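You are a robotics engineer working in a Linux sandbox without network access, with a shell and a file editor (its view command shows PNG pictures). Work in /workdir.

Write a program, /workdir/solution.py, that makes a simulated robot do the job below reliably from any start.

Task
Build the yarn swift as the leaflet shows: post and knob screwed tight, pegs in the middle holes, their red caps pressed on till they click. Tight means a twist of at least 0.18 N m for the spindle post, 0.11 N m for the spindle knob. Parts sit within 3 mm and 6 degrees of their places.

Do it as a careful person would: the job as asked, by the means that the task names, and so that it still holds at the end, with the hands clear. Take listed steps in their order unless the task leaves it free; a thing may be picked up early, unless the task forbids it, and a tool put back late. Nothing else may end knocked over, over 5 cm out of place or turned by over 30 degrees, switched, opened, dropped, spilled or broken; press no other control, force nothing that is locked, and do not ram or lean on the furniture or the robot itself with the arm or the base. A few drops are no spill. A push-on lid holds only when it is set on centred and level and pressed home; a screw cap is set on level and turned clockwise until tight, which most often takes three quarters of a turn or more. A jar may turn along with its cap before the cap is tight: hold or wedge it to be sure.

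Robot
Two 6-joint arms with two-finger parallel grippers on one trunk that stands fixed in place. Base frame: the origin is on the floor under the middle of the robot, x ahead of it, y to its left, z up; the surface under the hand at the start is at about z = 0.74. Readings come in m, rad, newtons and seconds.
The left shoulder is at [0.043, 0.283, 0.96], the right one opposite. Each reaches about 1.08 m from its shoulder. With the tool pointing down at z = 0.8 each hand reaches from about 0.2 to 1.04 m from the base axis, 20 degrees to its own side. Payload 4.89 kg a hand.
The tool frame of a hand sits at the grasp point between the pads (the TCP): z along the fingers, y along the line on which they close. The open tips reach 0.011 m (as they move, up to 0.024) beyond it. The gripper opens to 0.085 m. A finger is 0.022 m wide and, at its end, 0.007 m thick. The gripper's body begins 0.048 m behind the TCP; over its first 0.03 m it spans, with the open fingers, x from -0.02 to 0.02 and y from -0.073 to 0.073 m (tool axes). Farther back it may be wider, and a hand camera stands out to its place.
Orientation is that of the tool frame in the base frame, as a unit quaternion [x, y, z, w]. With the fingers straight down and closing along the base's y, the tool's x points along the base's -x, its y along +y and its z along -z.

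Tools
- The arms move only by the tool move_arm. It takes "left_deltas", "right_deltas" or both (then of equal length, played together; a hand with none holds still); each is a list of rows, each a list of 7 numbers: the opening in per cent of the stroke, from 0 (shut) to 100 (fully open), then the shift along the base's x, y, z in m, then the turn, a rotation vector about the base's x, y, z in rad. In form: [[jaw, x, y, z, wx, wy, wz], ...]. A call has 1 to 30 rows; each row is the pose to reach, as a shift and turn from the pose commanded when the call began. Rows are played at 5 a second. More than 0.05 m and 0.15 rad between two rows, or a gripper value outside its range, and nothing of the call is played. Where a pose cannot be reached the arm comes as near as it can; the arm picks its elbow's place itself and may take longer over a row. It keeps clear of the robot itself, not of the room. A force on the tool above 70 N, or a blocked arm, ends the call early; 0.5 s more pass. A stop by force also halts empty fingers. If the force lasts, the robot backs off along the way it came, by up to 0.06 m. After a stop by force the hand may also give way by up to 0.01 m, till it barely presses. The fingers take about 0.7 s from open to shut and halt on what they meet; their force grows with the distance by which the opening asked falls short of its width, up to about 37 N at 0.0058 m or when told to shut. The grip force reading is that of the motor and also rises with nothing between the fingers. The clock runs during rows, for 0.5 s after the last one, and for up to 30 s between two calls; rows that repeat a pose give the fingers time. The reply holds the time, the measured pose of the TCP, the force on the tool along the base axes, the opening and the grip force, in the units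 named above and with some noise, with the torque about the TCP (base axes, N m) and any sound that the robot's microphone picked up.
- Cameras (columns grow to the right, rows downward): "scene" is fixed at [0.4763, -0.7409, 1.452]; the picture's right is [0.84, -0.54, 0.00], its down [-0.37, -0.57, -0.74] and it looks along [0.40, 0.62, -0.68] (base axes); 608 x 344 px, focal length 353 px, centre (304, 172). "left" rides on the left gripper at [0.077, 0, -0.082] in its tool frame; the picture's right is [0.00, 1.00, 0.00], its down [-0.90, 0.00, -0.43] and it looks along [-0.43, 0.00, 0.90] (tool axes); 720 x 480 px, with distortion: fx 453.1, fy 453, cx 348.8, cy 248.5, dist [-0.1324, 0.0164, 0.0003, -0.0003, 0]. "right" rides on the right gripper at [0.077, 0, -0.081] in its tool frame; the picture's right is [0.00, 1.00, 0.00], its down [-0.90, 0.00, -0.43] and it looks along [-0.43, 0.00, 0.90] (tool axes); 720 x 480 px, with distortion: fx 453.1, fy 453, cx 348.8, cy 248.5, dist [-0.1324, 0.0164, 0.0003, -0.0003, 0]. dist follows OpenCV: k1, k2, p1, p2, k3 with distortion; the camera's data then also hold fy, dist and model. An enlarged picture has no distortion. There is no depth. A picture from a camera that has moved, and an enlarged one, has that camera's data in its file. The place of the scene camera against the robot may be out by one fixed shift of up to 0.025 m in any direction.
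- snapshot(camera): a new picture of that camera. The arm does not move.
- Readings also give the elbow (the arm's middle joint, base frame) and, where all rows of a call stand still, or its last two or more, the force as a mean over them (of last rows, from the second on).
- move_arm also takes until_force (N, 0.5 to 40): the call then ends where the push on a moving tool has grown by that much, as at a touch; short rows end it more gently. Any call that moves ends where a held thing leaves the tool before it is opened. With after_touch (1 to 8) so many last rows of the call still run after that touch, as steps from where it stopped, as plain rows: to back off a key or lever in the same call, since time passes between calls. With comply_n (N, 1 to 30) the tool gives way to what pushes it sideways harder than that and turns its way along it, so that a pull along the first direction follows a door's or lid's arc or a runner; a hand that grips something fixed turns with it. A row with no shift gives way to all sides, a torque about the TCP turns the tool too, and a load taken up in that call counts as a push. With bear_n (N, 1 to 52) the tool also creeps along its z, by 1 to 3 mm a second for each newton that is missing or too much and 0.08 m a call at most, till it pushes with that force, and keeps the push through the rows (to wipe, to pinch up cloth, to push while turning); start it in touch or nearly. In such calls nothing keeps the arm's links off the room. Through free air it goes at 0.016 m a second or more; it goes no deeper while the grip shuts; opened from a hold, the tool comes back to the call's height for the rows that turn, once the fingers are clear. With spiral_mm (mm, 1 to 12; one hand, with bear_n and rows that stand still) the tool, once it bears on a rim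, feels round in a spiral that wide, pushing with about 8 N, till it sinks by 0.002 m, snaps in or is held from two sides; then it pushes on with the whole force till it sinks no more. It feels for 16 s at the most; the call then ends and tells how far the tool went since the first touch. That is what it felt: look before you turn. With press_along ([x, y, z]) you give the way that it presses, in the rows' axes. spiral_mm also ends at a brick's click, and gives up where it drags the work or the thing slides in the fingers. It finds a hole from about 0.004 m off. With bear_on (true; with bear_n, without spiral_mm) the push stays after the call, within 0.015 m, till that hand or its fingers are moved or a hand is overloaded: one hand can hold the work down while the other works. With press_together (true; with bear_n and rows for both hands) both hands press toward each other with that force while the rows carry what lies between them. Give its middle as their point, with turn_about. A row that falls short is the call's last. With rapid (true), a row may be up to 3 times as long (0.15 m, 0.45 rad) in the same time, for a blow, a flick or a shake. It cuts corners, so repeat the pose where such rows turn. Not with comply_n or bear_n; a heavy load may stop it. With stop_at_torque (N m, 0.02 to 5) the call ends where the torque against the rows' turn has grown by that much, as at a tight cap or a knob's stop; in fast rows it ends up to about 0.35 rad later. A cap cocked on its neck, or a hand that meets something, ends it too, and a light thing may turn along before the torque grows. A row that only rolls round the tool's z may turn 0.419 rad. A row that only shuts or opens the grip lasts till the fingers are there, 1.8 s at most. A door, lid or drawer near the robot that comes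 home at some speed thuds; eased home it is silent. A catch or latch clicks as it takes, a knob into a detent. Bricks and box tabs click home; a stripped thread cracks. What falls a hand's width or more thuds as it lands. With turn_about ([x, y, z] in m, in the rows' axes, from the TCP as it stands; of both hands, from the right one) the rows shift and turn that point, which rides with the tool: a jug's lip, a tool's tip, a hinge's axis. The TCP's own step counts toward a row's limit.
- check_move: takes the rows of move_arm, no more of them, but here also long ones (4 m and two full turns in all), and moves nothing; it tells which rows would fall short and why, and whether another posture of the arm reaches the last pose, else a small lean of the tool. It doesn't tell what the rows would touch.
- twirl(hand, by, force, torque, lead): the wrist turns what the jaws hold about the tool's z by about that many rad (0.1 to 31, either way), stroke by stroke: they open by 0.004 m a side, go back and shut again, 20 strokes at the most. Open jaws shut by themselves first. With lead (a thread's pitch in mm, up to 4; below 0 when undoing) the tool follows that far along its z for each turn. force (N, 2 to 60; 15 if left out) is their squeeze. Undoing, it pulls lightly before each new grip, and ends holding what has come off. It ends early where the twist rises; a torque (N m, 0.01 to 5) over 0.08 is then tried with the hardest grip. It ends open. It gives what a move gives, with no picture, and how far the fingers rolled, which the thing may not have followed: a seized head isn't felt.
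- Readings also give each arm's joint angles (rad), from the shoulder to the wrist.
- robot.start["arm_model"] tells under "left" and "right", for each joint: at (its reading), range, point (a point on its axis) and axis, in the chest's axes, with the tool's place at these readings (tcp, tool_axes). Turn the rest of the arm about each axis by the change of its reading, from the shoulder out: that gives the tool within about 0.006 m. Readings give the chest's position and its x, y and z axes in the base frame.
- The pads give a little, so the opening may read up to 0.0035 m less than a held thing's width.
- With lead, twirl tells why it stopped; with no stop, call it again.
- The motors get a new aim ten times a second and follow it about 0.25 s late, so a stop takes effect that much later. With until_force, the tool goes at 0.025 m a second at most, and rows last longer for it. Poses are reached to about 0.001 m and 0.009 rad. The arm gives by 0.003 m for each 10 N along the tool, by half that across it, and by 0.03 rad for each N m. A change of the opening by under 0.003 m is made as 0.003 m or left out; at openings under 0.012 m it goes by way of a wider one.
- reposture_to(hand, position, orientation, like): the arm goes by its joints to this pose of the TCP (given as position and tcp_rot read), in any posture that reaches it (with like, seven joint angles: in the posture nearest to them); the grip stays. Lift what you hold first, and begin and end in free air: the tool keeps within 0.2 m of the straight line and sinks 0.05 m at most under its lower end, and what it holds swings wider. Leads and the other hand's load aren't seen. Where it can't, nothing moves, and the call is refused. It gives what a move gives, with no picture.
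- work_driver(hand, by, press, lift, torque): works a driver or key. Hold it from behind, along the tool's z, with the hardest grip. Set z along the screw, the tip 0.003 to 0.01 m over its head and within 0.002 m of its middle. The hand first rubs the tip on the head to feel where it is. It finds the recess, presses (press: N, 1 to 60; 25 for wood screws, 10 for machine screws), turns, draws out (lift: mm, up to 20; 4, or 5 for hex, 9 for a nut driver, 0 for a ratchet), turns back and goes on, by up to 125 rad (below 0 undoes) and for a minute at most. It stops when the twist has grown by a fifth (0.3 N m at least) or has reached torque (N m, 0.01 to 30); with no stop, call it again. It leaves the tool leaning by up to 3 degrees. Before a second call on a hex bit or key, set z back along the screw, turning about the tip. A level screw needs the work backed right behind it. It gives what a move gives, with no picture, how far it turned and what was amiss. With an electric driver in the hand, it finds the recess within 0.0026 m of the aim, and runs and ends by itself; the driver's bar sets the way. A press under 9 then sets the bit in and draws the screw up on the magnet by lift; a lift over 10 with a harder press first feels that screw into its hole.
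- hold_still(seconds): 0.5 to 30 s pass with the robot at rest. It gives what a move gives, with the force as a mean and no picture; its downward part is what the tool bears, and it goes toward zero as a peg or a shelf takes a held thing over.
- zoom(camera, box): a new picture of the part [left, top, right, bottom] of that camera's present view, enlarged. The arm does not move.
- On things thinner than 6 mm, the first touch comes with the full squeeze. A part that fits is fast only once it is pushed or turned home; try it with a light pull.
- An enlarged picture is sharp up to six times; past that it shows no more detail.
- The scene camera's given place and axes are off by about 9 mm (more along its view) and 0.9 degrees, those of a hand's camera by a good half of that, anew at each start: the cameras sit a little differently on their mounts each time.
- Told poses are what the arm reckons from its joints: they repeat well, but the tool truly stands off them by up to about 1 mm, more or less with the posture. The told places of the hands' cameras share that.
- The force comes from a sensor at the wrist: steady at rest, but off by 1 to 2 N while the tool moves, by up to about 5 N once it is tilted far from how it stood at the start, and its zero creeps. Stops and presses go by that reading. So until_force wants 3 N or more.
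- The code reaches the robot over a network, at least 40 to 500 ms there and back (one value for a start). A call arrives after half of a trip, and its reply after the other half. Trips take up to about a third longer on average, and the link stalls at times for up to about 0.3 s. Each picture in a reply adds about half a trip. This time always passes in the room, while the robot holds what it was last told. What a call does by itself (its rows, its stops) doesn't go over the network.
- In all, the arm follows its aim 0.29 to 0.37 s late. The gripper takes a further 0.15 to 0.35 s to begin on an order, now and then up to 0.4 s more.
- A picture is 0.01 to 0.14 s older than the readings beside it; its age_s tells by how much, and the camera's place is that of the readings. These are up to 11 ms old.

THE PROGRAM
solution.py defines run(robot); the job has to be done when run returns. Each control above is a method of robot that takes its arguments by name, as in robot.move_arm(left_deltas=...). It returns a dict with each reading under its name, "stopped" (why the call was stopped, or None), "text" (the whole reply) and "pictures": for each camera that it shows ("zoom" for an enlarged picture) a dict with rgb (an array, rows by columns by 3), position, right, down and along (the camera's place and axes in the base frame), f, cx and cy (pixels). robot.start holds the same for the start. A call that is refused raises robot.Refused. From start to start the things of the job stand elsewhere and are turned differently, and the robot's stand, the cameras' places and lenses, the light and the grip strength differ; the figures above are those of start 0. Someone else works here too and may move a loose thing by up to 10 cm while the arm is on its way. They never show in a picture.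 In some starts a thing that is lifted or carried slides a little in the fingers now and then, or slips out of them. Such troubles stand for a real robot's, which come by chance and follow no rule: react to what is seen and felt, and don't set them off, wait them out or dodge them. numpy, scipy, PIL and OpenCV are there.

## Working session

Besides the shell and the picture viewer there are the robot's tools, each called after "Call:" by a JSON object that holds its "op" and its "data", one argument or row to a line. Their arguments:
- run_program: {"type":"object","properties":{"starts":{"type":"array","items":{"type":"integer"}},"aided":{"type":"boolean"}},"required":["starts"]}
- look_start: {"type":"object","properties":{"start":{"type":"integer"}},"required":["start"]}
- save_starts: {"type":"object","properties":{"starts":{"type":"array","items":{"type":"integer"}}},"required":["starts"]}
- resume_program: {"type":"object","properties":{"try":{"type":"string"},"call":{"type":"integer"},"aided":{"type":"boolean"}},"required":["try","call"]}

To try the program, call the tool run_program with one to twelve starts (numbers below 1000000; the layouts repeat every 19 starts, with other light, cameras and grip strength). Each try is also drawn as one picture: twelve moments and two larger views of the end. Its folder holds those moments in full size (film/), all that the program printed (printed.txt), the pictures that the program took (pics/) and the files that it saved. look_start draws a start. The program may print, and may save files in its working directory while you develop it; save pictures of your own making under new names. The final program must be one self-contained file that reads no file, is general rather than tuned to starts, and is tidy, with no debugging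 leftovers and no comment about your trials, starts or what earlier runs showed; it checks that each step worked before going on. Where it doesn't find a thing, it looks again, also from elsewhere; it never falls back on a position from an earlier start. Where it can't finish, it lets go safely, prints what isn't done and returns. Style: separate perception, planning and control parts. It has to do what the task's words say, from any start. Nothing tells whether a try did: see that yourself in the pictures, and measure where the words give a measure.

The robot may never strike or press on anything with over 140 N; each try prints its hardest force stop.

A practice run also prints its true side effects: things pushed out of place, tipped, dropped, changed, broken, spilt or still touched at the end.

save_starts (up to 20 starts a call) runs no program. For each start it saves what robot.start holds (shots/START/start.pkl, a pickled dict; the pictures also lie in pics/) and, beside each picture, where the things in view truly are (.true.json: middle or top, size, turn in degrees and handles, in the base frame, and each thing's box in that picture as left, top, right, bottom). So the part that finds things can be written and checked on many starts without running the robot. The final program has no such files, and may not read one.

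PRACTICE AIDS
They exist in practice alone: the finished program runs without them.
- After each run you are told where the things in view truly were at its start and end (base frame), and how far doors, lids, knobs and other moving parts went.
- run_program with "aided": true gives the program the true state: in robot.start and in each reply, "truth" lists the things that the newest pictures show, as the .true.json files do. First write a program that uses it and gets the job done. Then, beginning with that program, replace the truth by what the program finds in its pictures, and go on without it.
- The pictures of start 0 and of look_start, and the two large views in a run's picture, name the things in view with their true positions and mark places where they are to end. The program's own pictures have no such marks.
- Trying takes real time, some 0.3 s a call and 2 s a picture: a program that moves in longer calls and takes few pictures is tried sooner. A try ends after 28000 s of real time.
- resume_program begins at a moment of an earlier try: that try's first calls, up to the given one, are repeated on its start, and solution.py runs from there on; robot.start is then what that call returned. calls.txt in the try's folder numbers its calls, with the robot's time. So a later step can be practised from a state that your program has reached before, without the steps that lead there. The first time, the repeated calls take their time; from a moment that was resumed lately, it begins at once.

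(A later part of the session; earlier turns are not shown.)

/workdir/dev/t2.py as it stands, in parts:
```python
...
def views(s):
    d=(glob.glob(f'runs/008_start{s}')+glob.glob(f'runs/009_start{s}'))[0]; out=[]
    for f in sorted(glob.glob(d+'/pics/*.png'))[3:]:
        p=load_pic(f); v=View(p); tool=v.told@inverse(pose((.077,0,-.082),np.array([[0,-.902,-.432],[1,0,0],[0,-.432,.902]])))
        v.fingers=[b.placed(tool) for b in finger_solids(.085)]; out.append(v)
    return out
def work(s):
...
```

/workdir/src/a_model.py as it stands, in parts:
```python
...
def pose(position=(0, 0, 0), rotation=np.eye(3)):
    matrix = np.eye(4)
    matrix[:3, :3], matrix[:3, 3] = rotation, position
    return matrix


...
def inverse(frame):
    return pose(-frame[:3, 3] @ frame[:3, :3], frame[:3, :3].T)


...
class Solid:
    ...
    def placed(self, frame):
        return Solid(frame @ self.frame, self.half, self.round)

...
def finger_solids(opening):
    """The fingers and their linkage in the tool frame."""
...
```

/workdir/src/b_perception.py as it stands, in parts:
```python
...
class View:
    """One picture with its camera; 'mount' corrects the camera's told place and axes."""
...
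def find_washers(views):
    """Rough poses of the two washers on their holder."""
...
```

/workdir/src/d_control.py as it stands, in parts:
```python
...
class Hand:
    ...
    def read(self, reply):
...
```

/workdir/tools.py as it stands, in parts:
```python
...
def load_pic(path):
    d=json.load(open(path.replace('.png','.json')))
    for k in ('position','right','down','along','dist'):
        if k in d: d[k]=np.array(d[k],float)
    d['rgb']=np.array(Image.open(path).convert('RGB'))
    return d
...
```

```bash
cd /workdir && cat src/c_planning.py
```

```text
# ======================================================================================
# Planning
# ======================================================================================

TOOL_DOWN = np.diag([-1.0, 1.0, -1.0])


def tool_rotation(yaw, tilt=0.0):
    """Fingers down with the camera on the side opposite to yaw, then tilted to point toward yaw."""
    return turn(UP, yaw) @ turn((0, 1, 0), -tilt) @ TOOL_DOWN


class Arm:
    """Kinematics of one arm in its elbow-up posture.

    A posture is: heading, shoulder, elbow, the wrist's pitch and side lean, and the tool's roll.
    """
    UPPER, FOREARM, OFFSET, WRIST, TOOL = 0.425, 0.392, 0.1333, 0.0997, 0.242
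    LOW = np.array([-2.0, -0.9, 0.30, -0.9, -1.15, -2.98])
    HIGH = np.array([2.0, 1.6, 2.65, 1.4, 1.15, 2.98])

    def __init__(self, side):
        self.side = side
        self.sign = 1 if side == "left" else -1
        self.shoulder = np.array([0.06, 0.42 * self.sign, 0.96])

    def bearing(self, point):
        """The heading of the arm's plane when its wrist is over a point."""
        x, y = point[:2] - self.shoulder[:2]
        return np.arctan2(y, x) + self.sign * np.arcsin(self.OFFSET / max(np.hypot(x, y), self.OFFSET))

    def posture(self, tool, slack=0.0):
        """The posture that puts the tool at a pose, or None; slack widens the joints' limits."""
        wrist = tool[:3, 3] - self.TOOL * tool[:3, 2]
        bearing = self.bearing(wrist)
        outward, across = heading(bearing), heading(bearing + np.pi / 2)
        pitch = np.arctan2(tool[:3, 2] @ outward, -tool[2, 2])
        link = outward * np.cos(pitch) + UP * np.sin(pitch)
        reach = wrist - self.WRIST * link - self.shoulder
        far, high = reach @ outward, reach[2]
        cosine = (far ** 2 + high ** 2 - self.UPPER ** 2 - self.FOREARM ** 2) / (2 * self.UPPER * self.FOREARM)
        if abs(cosine) > 1:
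            return None
        elbow = np.arccos(cosine)
        shoulder = np.arctan2(far, high) - np.arctan2(self.FOREARM * np.sin(elbow), self.UPPER + self.FOREARM * cosine)
        lean = np.arcsin(np.clip(tool[:3, 2] @ across, -1, 1))
        roll = np.arctan2(link @ tool[:3, 1], -link @ tool[:3, 0])
        posture = np.array([bearing, shoulder, elbow, pitch, lean, roll])
        return posture if ((posture > self.LOW - slack) & (posture < self.HIGH + slack)).all() else None

    def skeleton(self, posture):
        """The tool's pose, and the links as (one end, other end, radius)."""
        bearing, shoulder, elbow, pitch, lean, roll = posture
        outward, inward = heading(bearing), -self.sign * heading(bearing + np.pi / 2)
        knee = self.shoulder + self.UPPER * (outward * np.sin(shoulder) + UP * np.cos(shoulder))
        joint = knee + self.FOREARM * (outward * np.sin(shoulder + elbow) + UP * np.cos(shoulder + elbow))
        link = outward * np.cos(pitch) + UP * np.sin(pitch)
        wrist = joint + self.OFFSET * inward + self.WRIST * link
        rotation = tool_rotation(bearing, pitch) @ turn((1, 0, 0), -lean) @ turn(UP, roll)
        links = [(self.shoulder + 0.137 * inward, knee + 0.137 * inward, 0.075), (knee, joint, 0.060),
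                 (joint - 0.02 * inward, joint + self.OFFSET * inward, 0.055),
                 (wrist - (self.WRIST + 0.02) * link, wrist, 0.052),
                 (wrist - 0.025 * rotation[:, 2], wrist + 0.07 * rotation[:, 2], 0.048)]
        return pose(wrist + self.TOOL * rotation[:, 2], rotation), links

    def tool(self, posture):
        return self.skeleton(posture)[0]

    def spheres(self, posture, carried):
        """Spheres for the links and for what the tool carries, in the base frame."""
        tool, links = self.skeleton(posture)
        rows = [np.column_stack([to_world(tool, carried[:, :3]), carried[:, 3]])]
        for start, end, radius in links:
            centres = np.linspace(start, end, int(np.linalg.norm(end - start) / 0.04) + 2)
            rows.append(np.column_stack([centres, np.full(len(centres), radius)]))
        return np.vstack(rows)

    def sweep(self, start, end, step, angle):
        """Postures on the way from one to another, in steps that the tool keeps within."""
        a, middle, b = (self.tool(p) for p in (start, (start + end) / 2, end))
        length = np.linalg.norm(middle[:3, 3] - a[:3, 3]) + np.linalg.norm(b[:3, 3] - middle[:3, 3])
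        change = end - start
        swing = max(np.linalg.norm([*change[3:5], change[5] - change[0]]), abs(change[5]), abs(change[0]))
        count = int(max(length / step, swing / angle)) + 1
        return np.linspace(start, end, count + 1)[1:]


@functools.lru_cache(maxsize=None)
def hand_spheres(opening):
    return np.vstack([solid.spheres() for solid in finger_solids(opening) + HAND_BODY])


@functools.lru_cache(maxsize=None)
def part_spheres(kind):
    return np.vstack([solid.spheres() for solid in SHAPES[kind].solids])


def placed_spheres(kind, frame):
    spheres = part_spheres(kind)
    return np.column_stack([to_world(frame, spheres[:, :3]), spheres[:, 3]])


def clearance(spheres, solids, enough=0.03):
    """The least gap between spheres and solids, counted up to 'enough'."""
    least = enough
    low, high = (spheres[:, :3] - spheres[:, 3:]).min(0), (spheres[:, :3] + spheres[:, 3:]).max(0)
    for solid in solids:
        extent = abs(solid.frame[:3, :3]) @ solid.half + least
        if ((solid.frame[:3, 3] + extent > low) & (solid.frame[:3, 3] - extent < high)).all():
            least = min(least, (solid.distance(spheres[:, :3]) - spheres[:, 3]).min())
    return least


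class Room:
    """What an arm has to keep clear of."""

    def __init__(self, solids, table_edge):
        self.solids, self.table_edge = list(solids), table_edge

    def gap(self, arm, posture, carried):
        """The least gap to things; the table counts with a bonus, as its height is known well."""
        spheres = arm.spheres(posture, carried)
        over = spheres[spheres[:, 0] + spheres[:, 3] > self.table_edge]
        above = (over[:, 2] - over[:, 3]).min(initial=np.inf) - TABLE_Z
        return clearance(spheres, self.solids) if above > 0.5 * MM else -1.0

    def gap_along(self, arm, tools, carried):
        """The least gap over some tool poses; below zero where one is out of reach."""
        postures = [arm.posture(tool) for tool in tools]
        if any(posture is None for posture in postures) or np.ptp(postures, axis=0).max() > 1.5:
            return -1.0
        least = np.inf
        for posture in postures:
            least = min(least, self.gap(arm, posture, carried))
            if least < 0:
                break
        return least

    def route(self, arm, start, end, carried):
        """Postures to pass through from start to end, as low as things allow, or None."""
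        ends = [self.gap(arm, posture, carried) for posture in (start, end)]
        need = min(0.012, min(ends) - MM)
        hub = arm.posture(pose((0.62, 0.25 * arm.sign, 1.08), TOOL_DOWN))
        for via_hub, height in itertools.product((False, True), (0, 0.84, 0.89, 0.94, 1.0, 1.06, 1.13)):
            rise, fall = raised(arm, start, height), raised(arm, end, height)
            if rise is None or fall is None:
                continue
            stops = rise + ([np.append(hub[:5], (start[5] + end[5]) / 2)] if via_hub else []) + fall[::-1]
            if all(self.gap(arm, posture, carried) > need
                   for a, b in zip(stops, stops[1:]) for posture in arm.sweep(a, b, 0.015, 0.07)):
                return stops
        return None


def raised(arm, posture, height):
    """Postures that lift the tool to a height, drawing it in where the reach asks for that."""
    stops, tool = [posture], arm.tool(posture)
    while tool[2, 3] < height - MM:
        tool = shifted(tool, UP * min(0.06, height - tool[2, 3]))
        for _ in range(12):
            if arm.posture(tool, 0.03) is not None:
                break
            tool = shifted(tool, -0.01 * heading(posture[0]))
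        else:
            return None
        stops.append(arm.posture(tool, 0.03))
    return stops


def arm_as_solids(arm, posture, opening):
    tool, links = arm.skeleton(posture)
    solids = [solid.placed(tool) for solid in finger_solids(opening) + HAND_BODY]
    for start, end, radius in links:
        length = np.linalg.norm(end - start)
        rotation = Rotation.align_vectors([end - start], [UP])[0].as_matrix()
        solids.append(cylinder(radius, -radius, length + radius).placed(pose(start, rotation)))
    return solids


# --------------------------------------------------------------------------------------
# Grasps and transfers
# --------------------------------------------------------------------------------------

@dataclass
class Grasp:
    tool: np.ndarray        # the tool's pose in the part's frame
    width: float
    opening: float          # of the jaws while they come down
    cost: float


# Width between the pads, height of the grip's middle, and lowest height of the finger tips.
GRIPS = {"lower base": (BASE_WIDTH, 0.012, 0.003), "upper base": (BASE_WIDTH, 0.012, 0.003),
         "lower arm": (ARM_WIDTH, 0.010, 0.002), "upper arm": (ARM_WIDTH, 0.010, 0.002),
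         "post": (0.028, 0.032, 0.020), "washer": (0.028, 0.0015, -0.0015), "spacer": (0.036, 0.006, 0.0015),
         "knob": (0.030, 0.016, 0.008), "peg": (0.016, 0.048, 0.036), "cap": (0.024, 0.011, 0.003)}
HOVER = 0.055


def pinch(point, yaw, tilt, width, lowest):
    """The tool pose whose pads close on a point while their corners stay above a height."""
    rotation = tool_rotation(yaw, tilt)
    toward_corner = np.clip(0.012 * tilt, -6 * MM, 6 * MM)
    spare = point[2] - lowest - (FINGER_HALF_WIDTH - abs(toward_corner)) * abs(np.sin(tilt))
    depth = min(spare / np.cos(tilt), 0.014)
    return pose(point - rotation @ (toward_corner, 0, finger_reach(width) - depth), rotation)


def upright_grasps(kind, tilts, offsets=(0.0,)):
    """Ways to take a part that stands as it should; offsets run along a bar."""
    width, height, lowest = GRIPS[kind]
    yaws = (0, np.pi) if kind in BARS else np.arange(24) * np.pi / 12
    return [Grasp(pinch(np.array([offset, 0, height]), yaw, tilt, width, lowest), width, width + play,
                  2 * abs(tilt) + 8 * abs(offset) + (0.3 if play < 0.012 else 0))
            for yaw, tilt, offset, play in itertools.product(yaws, tilts, offsets, (0.016, 0.009))]


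def lying_grasps(part, tilts):
    """Ways to take a turned part that lies on its side; a tilt above zero comes from its top end."""
    width, height, _ = GRIPS[part.kind]
    height = {"post": 0.024, "peg": 0.05}.get(part.kind, height)
    point = to_world(part.frame, (0, 0, height))
    toward_foot = np.arctan2(-part.frame[1, 2], -part.frame[0, 2])
    grasps = []
    for tilt, flip in itertools.product(tilts, (1, -1)):
        tool = pinch(point, toward_foot + (0 if flip > 0 else np.pi), flip * tilt, width, TABLE_Z + 2 * MM)
        grasps.append(Grasp(inverse(part.frame) @ tool, width, width + 0.02, 0.0))
    return grasps


def posture_cost(arm, tool):
    """How awkward a pose is for an arm, or None where it is out of reach."""
    posture = arm.posture(tool)
    if posture is None:
        return None
    return 0.15 * abs(posture[5]) + 0.3 * abs(posture[4]) + 1.5 * max(0, 0.75 - posture[2]) + max(0, abs(posture[5]) - 2.6)


def hover_over(arm, tool, height):
    """The pose from which the tool comes down, drawn in a little where the reach asks for that."""
    hover = shifted(tool, UP * height)
    for _ in range(3):
        if arm.posture(hover) is None:
            hover = shifted(hover, -4 * MM * heading(arm.bearing(tool[:3, 3])))
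    return hover


def descent(arm, tool, height):
    hover = hover_over(arm, tool, height)
    return [shifted(tool, (hover[:3, 3] - tool[:3, 3]) * share) for share in np.linspace(0, 1, int(height / 0.02) + 2)]


@dataclass
class Transfer:
    arm: Arm
    grasp: Grasp
    goal: np.ndarray
    cost: float


LEAST_GAP = 2.5 * MM


def gap_cost(gap):
    return 60 * max(0.0, 0.015 - gap)


def pick_cost(arm, room, frame, grasp):
    gap = room.gap_along(arm, descent(arm, frame @ grasp.tool, HOVER), hand_spheres(round(grasp.opening, 3)))
    return gap_cost(gap) if gap > LEAST_GAP else None


def place_cost(arm, room, goal, grasp, rise):
    gap = room.gap_along(arm, descent(arm, goal @ grasp.tool, rise), hand_spheres(round(grasp.width + 0.009, 3)))
    return gap_cost(gap) if gap > LEAST_GAP else None


def plan_transfer(arms, room, frame, grasps, goals=None, rise=HOVER, goal_room=None):
    """The best arm, grasp and goal to move a part with, or None.

    goals are pairs of a pose and a cost; without them only the pick is planned.
    """
    options = []
    for arm, grasp in itertools.product(arms, grasps):
        cost = posture_cost(arm, frame @ grasp.tool)
        if cost is not None:
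            options.append((cost + grasp.cost, arm, grasp))
    best = None
    for cost, arm, grasp in sorted(options, key=lambda option: option[0]):
        if best is not None and cost >= best.cost - 0.25:
            break
        picking = pick_cost(arm, room, frame, grasp)
        if picking is None:
            continue
        if goals is None:
            ending = (None, 0.0)
        else:
            ending = plan_place(arm, goal_room or room, grasp, goals, rise)
        if ending is not None and (best is None or cost + picking + ending[1] < best.cost):
            best = Transfer(arm, grasp, ending[0], cost + picking + ending[1])
    return best


def plan_place(arm, room, grasp, goals, rise):
    """The best of the goals for a part in this grasp, with its cost, or None."""
    costs = [(posture_cost(arm, goal @ grasp.tool), extra, goal) for goal, extra in goals]
    best = None
    for cost, goal in sorted(((c + extra, goal) for c, extra, goal in costs if c is not None), key=lambda o: o[0])[:16]:
        if best is not None and cost >= best[1] - 0.1:
            break
        placing = place_cost(arm, room, goal, grasp, rise)
        if placing is not None and (best is None or cost + placing < best[1]):
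            best = (goal, cost + placing)
    return best


def any_yaw(frame, count=16):
    return [(frame @ upright(0, 0, 0, yaw), 0.0) for yaw in np.arange(count) * 2 * np.pi / count]
```

```bash
cd /workdir && cat src/d_control.py src/e_job.py exp/e6.py exp/note.py build.sh dev/dbg.py dev/t2.py tools.py
```

```text
# ======================================================================================
# Control
# ======================================================================================

class Dropped(Trouble):
    """What a hand held has left it."""


class Hand:
    """One arm with its gripper and camera."""

    def __init__(self, robot, side):
        self.robot, self.side, self.arm = robot, side, Arm(side)
        self.mount = np.zeros(6)
        self.load, self.grasp = None, None
        self.read(robot.start)
        self.opening = min(self.width, JAW_STROKE)
        self.forget_aim()

    # Readings

    def read(self, reply):
        self.reply = reply
        self.tool = pose(reply[self.side + "_position"], Rotation.from_quat(reply[self.side + "_tcp_rot"]).as_matrix())
        self.force = np.array(reply[self.side + "_contact_force"])
        self.torque = np.array(reply[self.side + "_wrist_torque"])
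        self.width = reply[self.side + "_width"]
        if self.load is not None:
            self.load.frame = self.tool @ inverse(self.grasp.tool)
        return reply

    def forget_aim(self):
        """Rows count from the commanded pose; where a call has moved that, take the measured one."""
        self.aim, self.aim_readings = self.tool.copy(), 1

    def refine_aim(self):
        """After a move through free air the measured pose tells a little more of the commanded one."""
        self.aim_readings = min(self.aim_readings + 1, 10)
        step = self.row_to(self.tool, self.aim)
        share = 1 if np.linalg.norm(step[:3]) > 3 * MM or np.linalg.norm(step[3:]) > 0.03 else 1 / self.aim_readings
        self.aim = pose(self.aim[:3, 3] + step[:3] * share, turn(step[3:], share) @ self.aim[:3, :3])

    @property
    def posture(self):
        posture = self.arm.posture(self.tool, 0.6)
        if posture is None:
            raise Trouble(f"the {self.side} arm is in an unknown posture")
        return posture

    def carried(self):
        """Spheres for the gripper and its load, in the tool frame."""
        spheres = [hand_spheres(round(self.width, 3))]
        if self.load is not None:
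            spheres.append(placed_spheres(self.load.kind, inverse(self.grasp.tool)))
        return np.vstack(spheres)

    # Pictures

    def view_of(self, picture):
        return View(picture, self.mount, [solid.placed(self.tool) for solid in finger_solids(self.width)])

    def snapshot(self):
        self.wide = self.view_of(self.robot.snapshot(camera=self.side)["pictures"][self.side])
        self.wide_from = self.tool
        return self.wide

    def close_up(self, point, radius):
        """An enlarged picture of a ball about a point."""
        lens = self.view_of(self.robot.start["pictures"][self.side])
        start = self.robot.start
        start_tool = pose(start[self.side + "_position"], Rotation.from_quat(start[self.side + "_tcp_rot"]).as_matrix())
        local = to_world(start_tool, to_local(self.tool, point))
        half = np.clip(radius * lens.pixels_per_metre(local), lens.size[1] / 12, lens.size[1] / 2 - 1)
        half = half * lens.size / lens.size[1]
        middle = np.clip(lens.project(local), half, lens.size - half)
        corners = np.rint(np.concatenate([middle - half, middle + half])).astype(int).tolist()
        return self.view_of(self.robot.zoom(camera=self.side, box=corners)["pictures"]["zoom"])

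    # Moves

    @staticmethod
    def row_to(tool, origin):
        return np.concatenate([tool[:3, 3] - origin[:3, 3], Rotation.from_matrix(tool[:3, :3] @ origin[:3, :3].T).as_rotvec()])

    def play(self, tools, **options):
        """Move through tool poses in one call; tell why it stopped early, if it did."""
        jaw = float(np.clip(100 * self.opening / JAW_STROKE, 0, 100))
        rows = [[jaw, *self.row_to(tool, self.aim).tolist()] for tool in tools]
        reply = self.read(self.robot.move_arm(**{self.side + "_deltas": rows}, **options))
        if reply["stopped"] and "on the row's line" in reply["stopped"]:
            line = tools[-1][:3, 3] - self.aim[:3, 3]
            self.aim = shifted(self.aim, line * ((self.tool[:3, 3] - self.aim[:3, 3]) @ line) / (line @ line + 1e-12))
        elif reply["stopped"] or {"bear_n", "comply_n"} & set(options):
            self.forget_aim()
        else:
            self.aim = tools[-1].copy()
        self.check_load()
        return reply["stopped"]

    def check_load(self):
        if self.load is not None and self.width < self.grasp.width - 5 * MM:
            part, self.load = self.load, None
            part.state = "lost"
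            raise Dropped(f"the {part.kind} left the {self.side} hand")

    def follow(self, stops):
        """Go through postures in free air."""
        step, angle = (0.02, 0.08) if self.load is not None else (0.036, 0.125)
        postures = [p for a, b in zip(stops, stops[1:]) for p in self.arm.sweep(a, b, step, angle)]
        postures = [(stops[0] + postures[0]) / 2, *postures[:-1], (postures[-1] + ([stops[0]] + postures)[-2]) / 2, *[postures[-1]] * 2]
        for first in range(0, len(postures), 20):
            stopped = self.play([self.arm.tool(posture) for posture in postures[first:first + 20]])
            if stopped:
                raise Trouble(f"the {self.side} arm was stopped: {stopped}")
        self.refine_aim()

    def slide(self, goal, step=0.012, **options):
        """Go to a pose in a straight line; tell why the move stopped early, if it did."""
        row = self.row_to(goal, self.aim)
        count = min(int(max(np.linalg.norm(row[:3]) / step, np.linalg.norm(row[3:]) / 0.08)) + 1, 29)
        tools = [pose(self.aim[:3, 3] + row[:3] * share, turn(row[3:], share) @ self.aim[:3, :3])
                 for share in np.linspace(0, 1, count + 1)[1:]]
        return self.play(tools + tools[-1:], **options)

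    def set_jaws(self, opening):
        self.opening = opening
        self.play([self.aim] * 2)

    def close_on(self, part, grasp):
        """Shut the fingers on a part; tell whether they found its width."""
        frame = part.frame
        self.set_jaws(max(grasp.width - 8 * MM, 0.0))
        if not -4 * MM < self.width - grasp.width < 2 * MM:
            return False
        across = self.tool[:3, 1]
        centred = shifted(frame, across * ((self.tool @ inverse(grasp.tool) - frame)[:3, 3] @ across))
        self.load, self.grasp = part, Grasp(inverse(centred) @ self.tool, grasp.width, grasp.opening, 0.0)
        part.state = "held"
        return True

    def let_go(self, state, play=0.009):
        part, self.load = self.load, None
        self.set_jaws(self.grasp.width + play)
        part.state = state


# ======================================================================================
# The job
# ======================================================================================

SURVEY_STOPS = ((0.62, 0.50, 0.0), (0.78, 0.50, 0.1), (0.78, 0.14, 0.1), (0.62, 0.14, 0.0))
WALLS = [box((0.2, -1.0, 0.5), (1.6, -0.82, 2.0)), box((1.38, -1.0, 0.5), (1.6, 1.0, 2.0))]


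class Workshop:
    """What is known of the table, and the ways to look at it and to move things on it."""

    def __init__(self, robot):
        self.robot = robot
        self.hands = {side: Hand(robot, side) for side in ("left", "right")}
        self.arms = [hand.arm for hand in self.hands.values()]
        kinds = list(BARS) + ["post", "spacer", "knob", "rack", "holder"] + ["washer"] * 2 + ["peg", "cap"] * 4
        self.parts = [Part(kind) for kind in kinds]
        self.leaflet, self.table_edge = None, 0.5

    def all_of(self, kind):
        return [part for part in self.parts if part.kind == kind]

    def one(self, kind):
        return self.all_of(kind)[0]

    def solids(self, without=()):
        solids = [] if self.leaflet is None else [self.leaflet]
        for part in self.parts:
            if part.state not in ("lost", "held") and part not in without:
                solids += part.solids()
        return solids

    def room(self, without=()):
        return Room(self.solids(without) + WALLS, self.table_edge)

    def other(self, hand):
        return self.hands["left" if hand.side == "right" else "right"]

    # Moving

    def travel(self, hand, tool, opening=None):
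        """Take a hand through free air to a pose."""
        goal = hand.arm.posture(tool, 0.05)
        if goal is None:
            raise Trouble(f"a pose is out of the {hand.side} arm's reach")
        room, other = self.room(), self.other(hand)
        room.solids += arm_as_solids(other.arm, other.posture, other.width)
        carried = hand.carried()
        if opening is not None:
            carried = np.vstack([carried, hand_spheres(round(opening, 3))])
        stops = room.route(hand.arm, hand.posture, goal, carried)
        if stops is None:
            raise Trouble(f"no free way for the {hand.side} arm")
        if opening is not None:
            hand.opening = opening
        hand.follow(stops)

    def park(self, hand):
        rest = pose((0.50, 0.52 * hand.arm.sign, 1.10), TOOL_DOWN)
        if np.linalg.norm(hand.tool[:3, 3] - rest[:3, 3]) > 0.02:
            self.travel(hand, rest)

    # Looking

    def survey_views(self):
        """Wide pictures of the whole table, for each hand."""
        views = {}
        for hand in self.hands.values():
            self.park(self.other(hand))
            views[hand.side] = []
            for x, y, tilt in SURVEY_STOPS:
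                self.travel(hand, pose((x, y * hand.arm.sign, 1.17), tool_rotation(0, tilt)), JAW_STROKE)
                views[hand.side].append(hand.snapshot())
        return views

    def calibrate(self, hand, washers):
        """Look at the washers from several sides to learn how the hand's camera sits."""
        self.park(self.other(hand))
        middle = (washers[0][:3, 3] + washers[1][:3, 3]) / 2
        bearing = hand.arm.bearing(middle)
        views = []
        for lean, tilt, roll, distance, aside in ((0, 0, 0, 0.24, 0.10), (0, 0, 0, 0.24, -0.10), (0.35, 0, 0, 0.15, 0),
                                                  (0, 0, 1.5, 0.14, 0), (0, 0, 0, 0.14, 0), (0, 0, -1.5, 0.14, 0),
                                                  (-0.35, 0, 0, 0.15, 0), (0, 0.25, 0, 0.18, 0)):
            for slant in np.arange(0, 0.8, 0.1):
                rotation = tool_rotation(bearing, slant + tilt) @ turn((1, 0, 0), lean) @ turn(UP, roll)
                tool = pose(middle - rotation @ (0.02, aside, distance), rotation)
                if (posture_cost(hand.arm, tool) or np.inf) < 0.6:
                    self.travel(hand, tool)
                    views.append(hand.close_up(middle, 0.062))
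                    break
        mount, washers, support = calibrate(views, washers, hand.mount)
        if support < 0.5:
            raise Trouble(f"the {hand.side} camera could not be calibrated")
        hand.mount = mount
        return washers, support

    def first_look(self):
        views = self.survey_views()
        washers = find_washers(views["left"] + views["right"])
        if len(washers) < 2:
            raise Trouble("the washers were not found")
        for hand in reversed(self.hands.values()):
            washers, support = self.calibrate(hand, washers)
            note(hand.side, hand.mount * 1000, [w[:3, 3] * 1000 for w in washers], support)
            for view in views[hand.side]:
                view.mount_on(hand.mount)
        return views, washers
def run(robot):
    w=Workshop(robot)
    views,washers=w.first_look()
    pickle.dump(({s:h.mount for s,h in w.hands.items()},washers),open('cal.pkl','wb'))

import pickle
np.set_printoptions(suppress=True,precision=2,linewidth=200)
LOG=[]
def note(*a):
    with open('log.txt','a') as f: print(*[round(x,3) if isinstance(x,float) else x for x in a],file=f)
#!/bin/bash
# build.sh [extra file]: concatenates src into solution.py; with an extra file, appends it (experiments)
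cd /workdir; cat src/[a-e]_*.py $@ > solution.py; python3 -c "import ast;ast.parse(open('/workdir/solution.py').read())"
import sys,glob,pickle,os; sys.path[:0]=['/workdir','/workdir/dev']
from tools import load_pic,montage
for _f in sorted(glob.glob('/workdir/src/[a-e]_*.py')): exec(compile(open(_f).read(),_f,'exec'))
np.set_printoptions(suppress=True,precision=2,linewidth=200)
def overlay(v,members,frame,obs=(),col=(0,0,255),im=None):
    im=v.rgb.copy() if im is None else im
    _,px,n=visible_edges(v,members,frame,obs)
    for p in px: cv2.circle(im,(int(round(p[0]*16)),int(round(p[1]*16))),20,col,-1,cv2.LINE_AA,4)
    return im
from dbg import *
import time
def views(s):
    d=(glob.glob(f'runs/008_start{s}')+glob.glob(f'runs/009_start{s}'))[0]; out=[]
    for f in sorted(glob.glob(d+'/pics/*.png'))[3:]:
        p=load_pic(f); v=View(p); tool=v.told@inverse(pose((.077,0,-.082),np.array([[0,-.902,-.432],[1,0,0],[0,-.432,.902]])))
        v.fingers=[b.placed(tool) for b in finger_solids(.085)]; out.append(v)
    return out
def work(s):
    t=time.time(); V=views(s); W=find_washers(V); edge=find_table_edge(V); leaf=find_leaflet(V)
    obs=[leaf]; hold=upright(*((W[0]+W[1])/2)[:2,3]); parts=[Part('washer',w) for w in W]+[Part('holder',hold)]
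    obs+=[x for p in parts for x in p.solids()]
    rack=find_rack(V,obs); parts+=[Part('rack',rack)]+[Part('peg',f) for f in rack_seats(rack)]
    obs=[leaf]+[x for p in parts for x in p.solids()]
    top=TopView(V,obs); sup=[]
    for kinds,m in ((BARS[:2],[DARK_WOOD]),(BARS[2:],[LIGHT_WOOD,WHITE])):
        for k,f in find_bars(top,V,kinds,m,obs).items(): parts.append(Part(k,f)); sup.append(round(notch_evidence(V,k,f,obs),2))
    for k in ['cap']*4+['knob','spacer','post']:
        f=find_small(top,V,k,obs)
        if f is None: print(s,'MISSING',k)
        else: parts.append(Part(k,f))
    ss=[round(fit_shape(V,alone(p.kind),p.frame,ON_TABLE,obs).support,2) for p in parts[-7:]]
    print(s,round(edge,3),rack[:2,3].round(3).tolist(),round(yaw_of(rack),2),[float(x) for x in sup],ss,round(time.time()-t,1),flush=True)
    xs=np.arange(1.3,0.5,-0.0035); ys=np.arange(0.85,-0.75,-0.0035); X,Y=np.meshgrid(xs,ys,indexing='ij'); G=np.stack([X,Y,np.full_like(X,.755)],-1)
    best=np.full(X.shape,9.); out=np.zeros(X.shape+(3,),np.uint8)
    for v in V:
        uv=v.project(G).astype(np.float32); d=np.where(v.sees(G,(),0,.006),np.linalg.norm(G-v.eye,axis=-1),9); im=cv2.remap(v.rgb,uv[...,0],uv[...,1],cv2.INTER_LINEAR); out[d<best]=im[d<best]; best=np.minimum(best,d)
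    for p in parts+[None]:
        for so in (p.solids() if p else [leaf]):
            L=G.copy(); L[...,2]=so.frame[2,3] if p else .745; m=(so.distance(L)<0.002).astype(np.uint8)
            cs,_=cv2.findContours(m,cv2.RETR_EXTERNAL,cv2.CHAIN_APPROX_NONE); cv2.drawContours(out,cs,-1,(255,0,255) if p and (p.kind.startswith('lower') or p.kind in('knob',)) else (0,255,255) if p and p.kind=='spacer' else (0,0,255),1)
    cv2.putText(out,str(s),(5,20),0,0.7,(255,255,0),2)
    return out
if __name__=='__main__':
    from multiprocessing import Pool
    cv2.setNumThreads(1)
    with Pool(2) as P: ims=P.map(work,range(19))
    montage(ims,4,'/tmp/a.png')
import pickle, json, numpy as np, cv2
from PIL import Image
def load_pic(path):
    d=json.load(open(path.replace('.png','.json')))
    for k in ('position','right','down','along','dist'):
        if k in d: d[k]=np.array(d[k],float)
    d['rgb']=np.array(Image.open(path).convert('RGB'))
    return d
def project(p,P):
    P=np.asarray(P,float); d=P-p['position']
    z=d@p['along']; x=d@p['right']/z; y=d@p['down']/z
    if 'dist' in p and p['dist'] is not None:
        k1,k2,p1,p2,k3=p['dist']; r2=x*x+y*y; g=1+k1*r2+k2*r2*r2+k3*r2**3
        x,y=x*g+2*p1*x*y+p2*(r2+2*x*x), y*g+p1*(r2+2*y*y)+2*p2*x*y
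    return np.stack([p['cx']+p['f']*x,p['cy']+p.get('fy',p['f'])*y],-1)
def ray(p,uv):
    uv=np.asarray(uv,float)
    x=(uv[...,0]-p['cx'])/p['f']; y=(uv[...,1]-p['cy'])/p.get('fy',p['f'])
    if 'dist' in p and p['dist'] is not None:
        k1,k2,p1,p2,k3=p['dist']; x0,y0=x,y
        for _ in range(20):
            r2=x*x+y*y; g=1+k1*r2+k2*r2*r2+k3*r2**3
            x,y=(x0-2*p1*x*y-p2*(r2+2*x*x))/g,(y0-p1*(r2+2*y*y)-2*p2*x*y)/g
    return x[...,None]*p['right']+y[...,None]*p['down']+p['along']
def onplane(p,uv,z):
    r=ray(p,uv); t=(z-p['position'][2])/r[...,2]
    return p['position']+t[...,None]*r
def ortho(p,z,x0,x1,y0,y1,res):
    xs=np.arange(x1,x0,-res); ys=np.arange(y1,y0,-res)
    X,Y=np.meshgrid(xs,ys,indexing='ij')
    uv=project(p,np.stack([X,Y,np.full_like(X,z)],-1)).astype(np.float32)
    return cv2.remap(p['rgb'],uv[...,0],uv[...,1],cv2.INTER_LINEAR)
def montage(ims,cols,path,scale=1):
    ims=[np.array(Image.open(i).convert('RGB')) if isinstance(i,str) else i for i in ims]
    ims=[cv2.resize(i,None,fx=scale,fy=scale,interpolation=cv2.INTER_AREA if scale<1 else cv2.INTER_CUBIC) if scale!=1 else i for i in ims]
    h=max(i.shape[0] for i in ims); w=max(i.shape[1] for i in ims)
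    rows=(len(ims)+cols-1)//cols
    W=np.zeros((rows*h,cols*w,3),np.uint8)
    for k,i in enumerate(ims):
        if i.ndim==2: i=np.dstack([i]*3)
        W[k//cols*h:k//cols*h+i.shape[0],k%cols*w:k%cols*w+i.shape[1]]=i
    Image.fromarray(W).save(path)
```

Call:
{"op": "run_program", "data": {
  "starts": [1,3,4,5,6,7,8,9,10],
  "aided": true
}}

```text
start 1: the program ran to its end; ended at 103 s after 52 calls; force stops 0; side effects: none; picture: runs/011_start1/film.png
truly, at the start (base frame, m): 
truly, at the end (base frame, m):

start 3: the program ran to its end; ended at 95 s after 52 calls; force stops 0; side effects: none; picture: runs/011_start3/film.png
truly, at the start (base frame, m): 
truly, at the end (base frame, m):

start 4: the program ran to its end; ended at 95 s after 52 calls; force stops 0; side effects: none; picture: runs/011_start4/film.png
truly, at the start (base frame, m): 
truly, at the end (base frame, m):

start 5: the program ran to its end; ended at 92 s after 52 calls; force stops 0; side effects: none; picture: runs/011_start5/film.png
truly, at the start (base frame, m): 
truly, at the end (base frame, m):

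start 6: the program ran to its end; ended at 119 s after 52 calls; force stops 0; side effects: none; picture: runs/011_start6/film.png
truly, at the start (base frame, m): 
truly, at the end (base frame, m):

start 7: the program ran to its end; ended at 116 s after 52 calls; force stops 0; side effects: none; picture: runs/011_start7/film.png
truly, at the start (base frame, m): 
truly, at the end (base frame, m):

start 8: the program ran to its end; ended at 107 s after 52 calls; force stops 0; side effects: none; picture: runs/011_start8/film.png
truly, at the start (base frame, m): 
truly, at the end (base frame, m):

start 9: the program ran to its end; ended at 95 s after 50 calls; force stops 0; side effects: none; picture: runs/011_start9/film.png
truly, at the start (base frame, m): 
truly, at the end (base frame, m):

start 10: the program ran to its end; ended at 95 s after 52 calls; force stops 0; side effects: none; picture: runs/011_start10/film.png
truly, at the start (base frame, m): 
truly, at the end (base frame, m):
```

Call:
{"op": "run_program", "data": {
  "starts": [11,12,13,14,15,16,17,18],
  "aided": true
}}

```text
start 11: the program ran to its end; ended at 102 s after 52 calls; force stops 0; side effects: none; picture: runs/012_start11/film.png
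truly, at the start (base frame, m): 
truly, at the end (base frame, m):

start 12: the program ran to its end; ended at 93 s after 50 calls; force stops 0; side effects: none; picture: runs/012_start12/film.png
truly, at the start (base frame, m): 
truly, at the end (base frame, m):

start 13: the program ran to its end; ended at 105 s after 52 calls; force stops 0; side effects: none; picture: runs/012_start13/film.png
truly, at the start (base frame, m): 
truly, at the end (base frame, m):

start 14: the program ran to its end; ended at 95 s after 52 calls; force stops 0; side effects: none; picture: runs/012_start14/film.png
truly, at the start (base frame, m): 
truly, at the end (base frame, m):

start 15: the program ran to its end; ended at 105 s after 52 calls; force stops 0; side effects: none; picture: runs/012_start15/film.png
truly, at the start (base frame, m): 
truly, at the end (base frame, m):

start 16: the program ran to its end; ended at 93 s after 52 calls; force stops 0; side effects: none; picture: runs/012_start16/film.png
truly, at the start (base frame, m): 
truly, at the end (base frame, m):

start 17: the program ran to its end; ended at 102 s after 50 calls; force stops 0; side effects: none; picture: runs/012_start17/film.png
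truly, at the start (base frame, m): 
truly, at the end (base frame, m):

start 18: the program ran to its end; ended at 101 s after 52 calls; force stops 0; side effects: none; picture: runs/012_start18/film.png
truly, at the start (base frame, m): 
truly, at the end (base frame, m):
```

```bash
cd /workdir; for s in $(seq 0 18); do d=$(ls -d runs/01[012]_start$s); echo $s $(cat $d/log.txt | sed 's/array//g' | tr '\n' ' '); done | cut -c1-330; ls runs/011_start1/pics | head -20
```

```text
0 right [ 4.11 0.03 -8. 2.72 -2.03 4.15] [([860.68, 259.2 , 755. ]), ([800.61, 259.22, 754.85])] 0.869 left [ 3.89 4. -2.53 -0.15 3.63 -1.45] [([860.53, 258.71, 755.21]), ([800.34, 258.69, 755.31])] 0.815
1 right [ -2. 6.82 -9.76 -14.37 0.3 6.32] [([800.09, 259.5 , 754.46]), ([860.33, 259.5 , 754.45])] 0.742 left [ 0.16 2.63 8.2 4.76 -6.12 2.74] [([799.12, 258.09, 754.75]), ([859.24, 257.98, 754.49])] 0.805
2 right [-3.59 -0.47 4.14 -5.82 10.53 7.46] [([801.05, 259.64, 754.54]), ([861.05, 259.59, 754.65])] 0.814 left [-2.81 -0.15 6.39 -8.24 -5.01 -0.82] [([801.35, 259.8 , 755.01]), ([861.53, 259.78, 754.77])] 0.788
3 right [ 2.48 2.75 -0.44 -3.28 3.91 -4.86] [([860.03, 310.28, 754.29]), ([799.84, 310.33, 754.2 ])] 0.817 left [ 2.66 1.4 1.71 -3.03 9.99 0.47] [([860.48, 310.71, 754.78]), ([800.35, 310.61, 755.01])] 0.777
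4 right [ 1.74 2.86 -2.12 -1.63 -5.01 10.67] [([800.6 , 210.27, 754.6 ]), ([860.9 , 210.19, 754.8 ])] 0.815 left [-1.04 -2.38 0.81 -0.99 -0. -7.84] [([799.83, 208.94, 755.24]), ([859.98, 208.92, 755.06])] 0.813
5 right [ 2.28 2.57 7.54 -5.61 3.86 -6.6 ] [([860.76, 259.35, 755.32]), ([800.57, 259.36, 755.18])] 0.841 left [ 3.32 -0.67 11.29 -4.27 3. 4.01] [([859.26, 260.14, 754.87]), ([799.18, 260.25, 755.15])] 0.812
6 right [ 6.69 -4.15 4.17 -5.83 2.51 7.8 ] [([858.91, 261.05, 754.86]), ([798.81, 261.01, 754.85])] 0.852 left [ 1.19 -2.68 5.83 -6.93 2.52 1.53] [([858.93, 260.19, 754.13]), ([798.78, 260.2 , 754.52])] 0.831
7 right [-1.46 -5.51 -5.76 -3.18 3.11 1.51] [([800.7 , 309.3 , 754.95]), ([860.69, 309.26, 755.05])] 0.884 left [-0.63 5.38 1.39 1. -0.89 5.29] [([799.99, 308.27, 754.68]), ([860.21, 308.27, 754.42])] 0.807
8 right [ 5.56 -4.99 -5.45 -7.4 -14.3 -5.15] [([859.62, 260.48, 754.65]), ([799.58, 260.48, 754.46])] 0.79 left [ 1.04 4.31 -7.73 -1.97 -6.74 1.96] [([860.39, 261.06, 755.13]), ([800.19, 261.1 , 755.28])] 0.751
9 right [ 1.25 3.01 -5.5 3.05 4.07 -0.99] [([799.71, 360.62, 754.61]), ([859.76, 360.74, 754.5 ])] 0.853 left [ 0.8 2.14 3.83 -0.19 0.46 -3.22] [([800.41, 360.71, 754.88]), ([860.61, 360.8 , 754.64])] 0.805
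10 right [-2.13 7.42 -7.7 -2.89 -2.03 1.07] [([799.93, 259.22, 754.09]), ([860.2 , 259.19, 754.02])] 0.852 left [ -3.1 3.54 -10.08 -2.98 0.75 -4.5 ] [([799.42, 260.35, 755.4 ]), ([859.61, 260.36, 755.18])] 0.78
11 right [ 3.31 -5.92 -1.45 0.96 7.08 -2.36] [([800.8 , 209.24, 754.74]), ([860.9 , 209.15, 754.88])] 0.844 left [-2.89 0.41 3.95 2.18 -2.72 1.28] [([800.87, 209.2 , 754.9 ]), ([861.15, 209.14, 754.69])] 0.819
12 right [-1.88 -3.68 -5.4 -9.67 16.06 -3.82] [([800.18, 359.55, 755.36]), ([860.7 , 360.27, 755.87])] 0.584 left [ 2.27 6.56 11.56 -6.56 1.33 -17.07] [([800.47, 359. , 755.16]), ([860.61, 359.01, 754.84])] 0.803
13 right [-0.94 -0.61 -6.48 -4.88 -1.78 -0.49] [([860.33, 260.03, 755.16]), ([800.19, 259.97, 755.01])] 0.837 left [ 4.86 -3.42 -14.65 7.63 -6.72 7.16] [([860.04, 258.85, 755.02]), ([799.92, 258.88, 755.32])] 0.808
14 right [ 1.34 -0.7 1.13 -6.2 -1.12 -0.37] [([860.27, 260.14, 754.69]), ([800.21, 260.18, 754.7 ])] 0.861 left [ 4.13 -2.98 -11.87 -2.99 2.78 3.16] [([860.89, 259.47, 754.44]), ([800.77, 259.47, 754.69])] 0.789
15 right [-4.59 4.11 -0.63 8.53 8.08 -4.2 ] [([800.79, 209.06, 755.31]), ([860.71, 209.05, 755.4 ])] 0.846 left [ 0.97 3.54 -6.01 2.56 0.86 5.48] [([800.01, 208.6 , 754.67]), ([860.11, 208.54, 754.49])] 0.807
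16 right [ 6.26 -1.49 5.07 -7.92 4.01 3.53] [([800.59, 208.45, 755.39]), ([860.74, 208.39, 755.52])] 0.817 left [ 2.61 1.17 5.04 -4.48 8.8 -1.06] [([799.24, 209.51, 755.32]), ([859.37, 209.41, 755.2 ])] 0.8
17 right [ 3.7 3.75 4.24 4.41 -2.65 0.3 ] [([851.13, 309.23, 754.45]), ([911.31, 309.16, 754.47])] 0.869 left [ 1.81 1.34 2.18 -3.86 3.84 8.89] [([850.3 , 308.67, 754.8 ]), ([910.44, 308.61, 754.64])] 0.762
18 right [-2.35 -3.05 -7.12 7.52 10.51 -7.28] [([800.62, 309.92, 754.69]), ([860.78, 309.92, 754.73])] 0.877 left [ 0.69 0.94 -6.18 1.66 -4.59 -3.08] [([800.5 , 309.25, 754.81]), ([860.7 , 309.15, 754.58])] 0.821
000_left.json
000_left.png
000_right.json
000_right.png
000_scene.json
000_scene.png
004_left.json
004_left.png
006_left.json
006_left.png
009_left.json
009_left.png
011_left.json
011_left.png
015_right.json
015_right.png
017_right.json
017_right.png
020_right.json
020_right.png
```

View /workdir/start0/pics/000_scene.png

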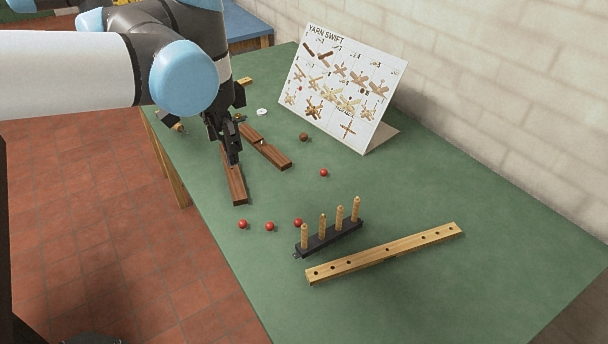

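```bash
cd /workdir && python3 - <<'E'
import re
s=open('dev/t2.py').read()
old=s[s.index('def views(s):'):s.index('def work(s):')]
new='''def views(s):
    d=glob.glob(f'runs/01[012]_start{s}')[0]; out=[]; mounts,W=pickle.load(open(d+'/cal.pkl','rb'))
    for f in [f for f in sorted(glob.glob(d+'/pics/*.png'))[3:] if 'zoom' not in f]:
        p=load_pic(f); v=View(p,mounts['left' if 'left' in f else 'right']); tool=v.told@inverse(pose((.077,0,-.082),np.array([[0,-.902,-.432],[1,0,0],[0,-.432,.902]])))
        v.fingers=[b.placed(tool) for b in finger_solids(.085)]; out.append(v)
    return out,W
'''
s=s.replace(old,new).replace("V=views(s); W=find_washers(V);","V,W=views(s);")
open('dev/t2.py','w').write(s)
E
time python3 dev/t2.py
```

```text
3 0.59 [0.83, -0.285] 0.0 [0.41, 0.01, 0.49, 0.02] [0.95, 0.96, 0.86, 0.84, 0.91, 0.93, 0.74] 11.6
0 0.59 [0.83, -0.336] -0.0 [0.5, 0.0, 0.57, 0.01] [0.99, 0.99, 0.96, 1.0, 0.83, 0.93, 0.74] 11.7
1 0.59 [0.83, -0.336] 0.0 [0.52, 0.01, 0.41, 0.0] [0.82, 0.75, 0.82, 0.9, 0.71, 0.64, 0.56] 12.0
4 0.59 [0.831, -0.386] 0.0 [0.48, 0.01, 0.53, 0.0] [0.96, 0.91, 0.87, 0.85, 0.81, 0.92, 0.64] 12.1
5 0.59 [0.829, -0.336] -0.0 [0.47, 0.02, 0.45, 0.01] [0.93, 0.93, 0.94, 1.0, 0.82, 0.92, 0.73] 11.5
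2 MISSING post
2 0.593 [0.831, -0.336] 0.0 [0.54, 0.01, 0.36, 0.01] [0.8, 1.0, 1.0, 1.0, 0.99, 0.97, 0.9] 12.7
6 0.59 [0.829, -0.335] 0.0 [0.42, 0.0, 0.5, 0.01] [0.93, 0.93, 0.96, 0.97, 0.88, 0.82, 0.72] 11.6
9 0.59 [0.83, -0.235] 0.0 [0.49, 0.01, 0.54, 0.0] [0.98, 0.98, 0.96, 1.0, 0.95, 0.83, 0.79] 11.5
7 0.59 [0.83, -0.287] -0.0 [0.53, 0.01, 0.45, 0.01] [0.98, 0.97, 0.96, 0.93, 0.84, 0.89, 0.8] 11.6
10 0.59 [0.829, -0.336] 0.0 [0.52, 0.01, 0.44, 0.0] [0.99, 0.97, 0.92, 0.92, 0.93, 0.89, 0.76] 11.8
8 0.59 [0.83, -0.335] -0.0 [0.41, 0.01, 0.33, 0.01] [0.99, 0.98, 1.0, 0.95, 0.94, 0.74, 0.41] 12.1
11 0.59 [0.83, -0.386] -0.0 [0.47, 0.01, 0.48, 0.01] [1.0, 1.0, 1.0, 1.0, 0.8, 0.84, 0.75] 12.0
12 0.59 [0.826, -0.231] 0.0 [0.37, 0.03, 0.4, 0.01] [0.44, 0.45, 0.67, 0.77, 0.72, 0.65, 0.81] 12.1
15 0.59 [0.83, -0.385] -0.0 [0.44, 0.01, 0.55, 0.0] [0.99, 0.96, 0.94, 1.0, 0.87, 0.89, 0.74] 11.8
13 0.59 [0.83, -0.335] -0.0 [0.57, 0.01, 0.46, 0.01] [0.72, 0.85, 0.82, 0.95, 0.82, 0.74, 0.71] 12.0
16 0.59 [0.83, -0.387] -0.0 [0.37, 0.01, 0.43, 0.01] [0.99, 0.99, 0.97, 1.0, 0.88, 0.81, 0.71] 11.9
14 0.59 [0.83, -0.335] 0.0 [0.54, 0.03, 0.48, 0.01] [1.0, 0.99, 0.99, 1.0, 0.97, 0.89, 0.66] 12.0
17 MISSING post
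17 0.638 [0.88, -0.286] 0.0 [0.51, 0.01, 0.42, 0.01] [0.76, 0.95, 0.92, 0.94, 0.87, 0.8, 0.88] 13.1
18 0.59 [0.83, -0.285] -0.0 [0.41, 0.02, 0.52, 0.01] [1.0, 1.0, 1.0, 0.99, 0.86, 0.93, 0.84] 11.1
real	2m6.136s
user	3m56.022s
sys	0m3.963s
```

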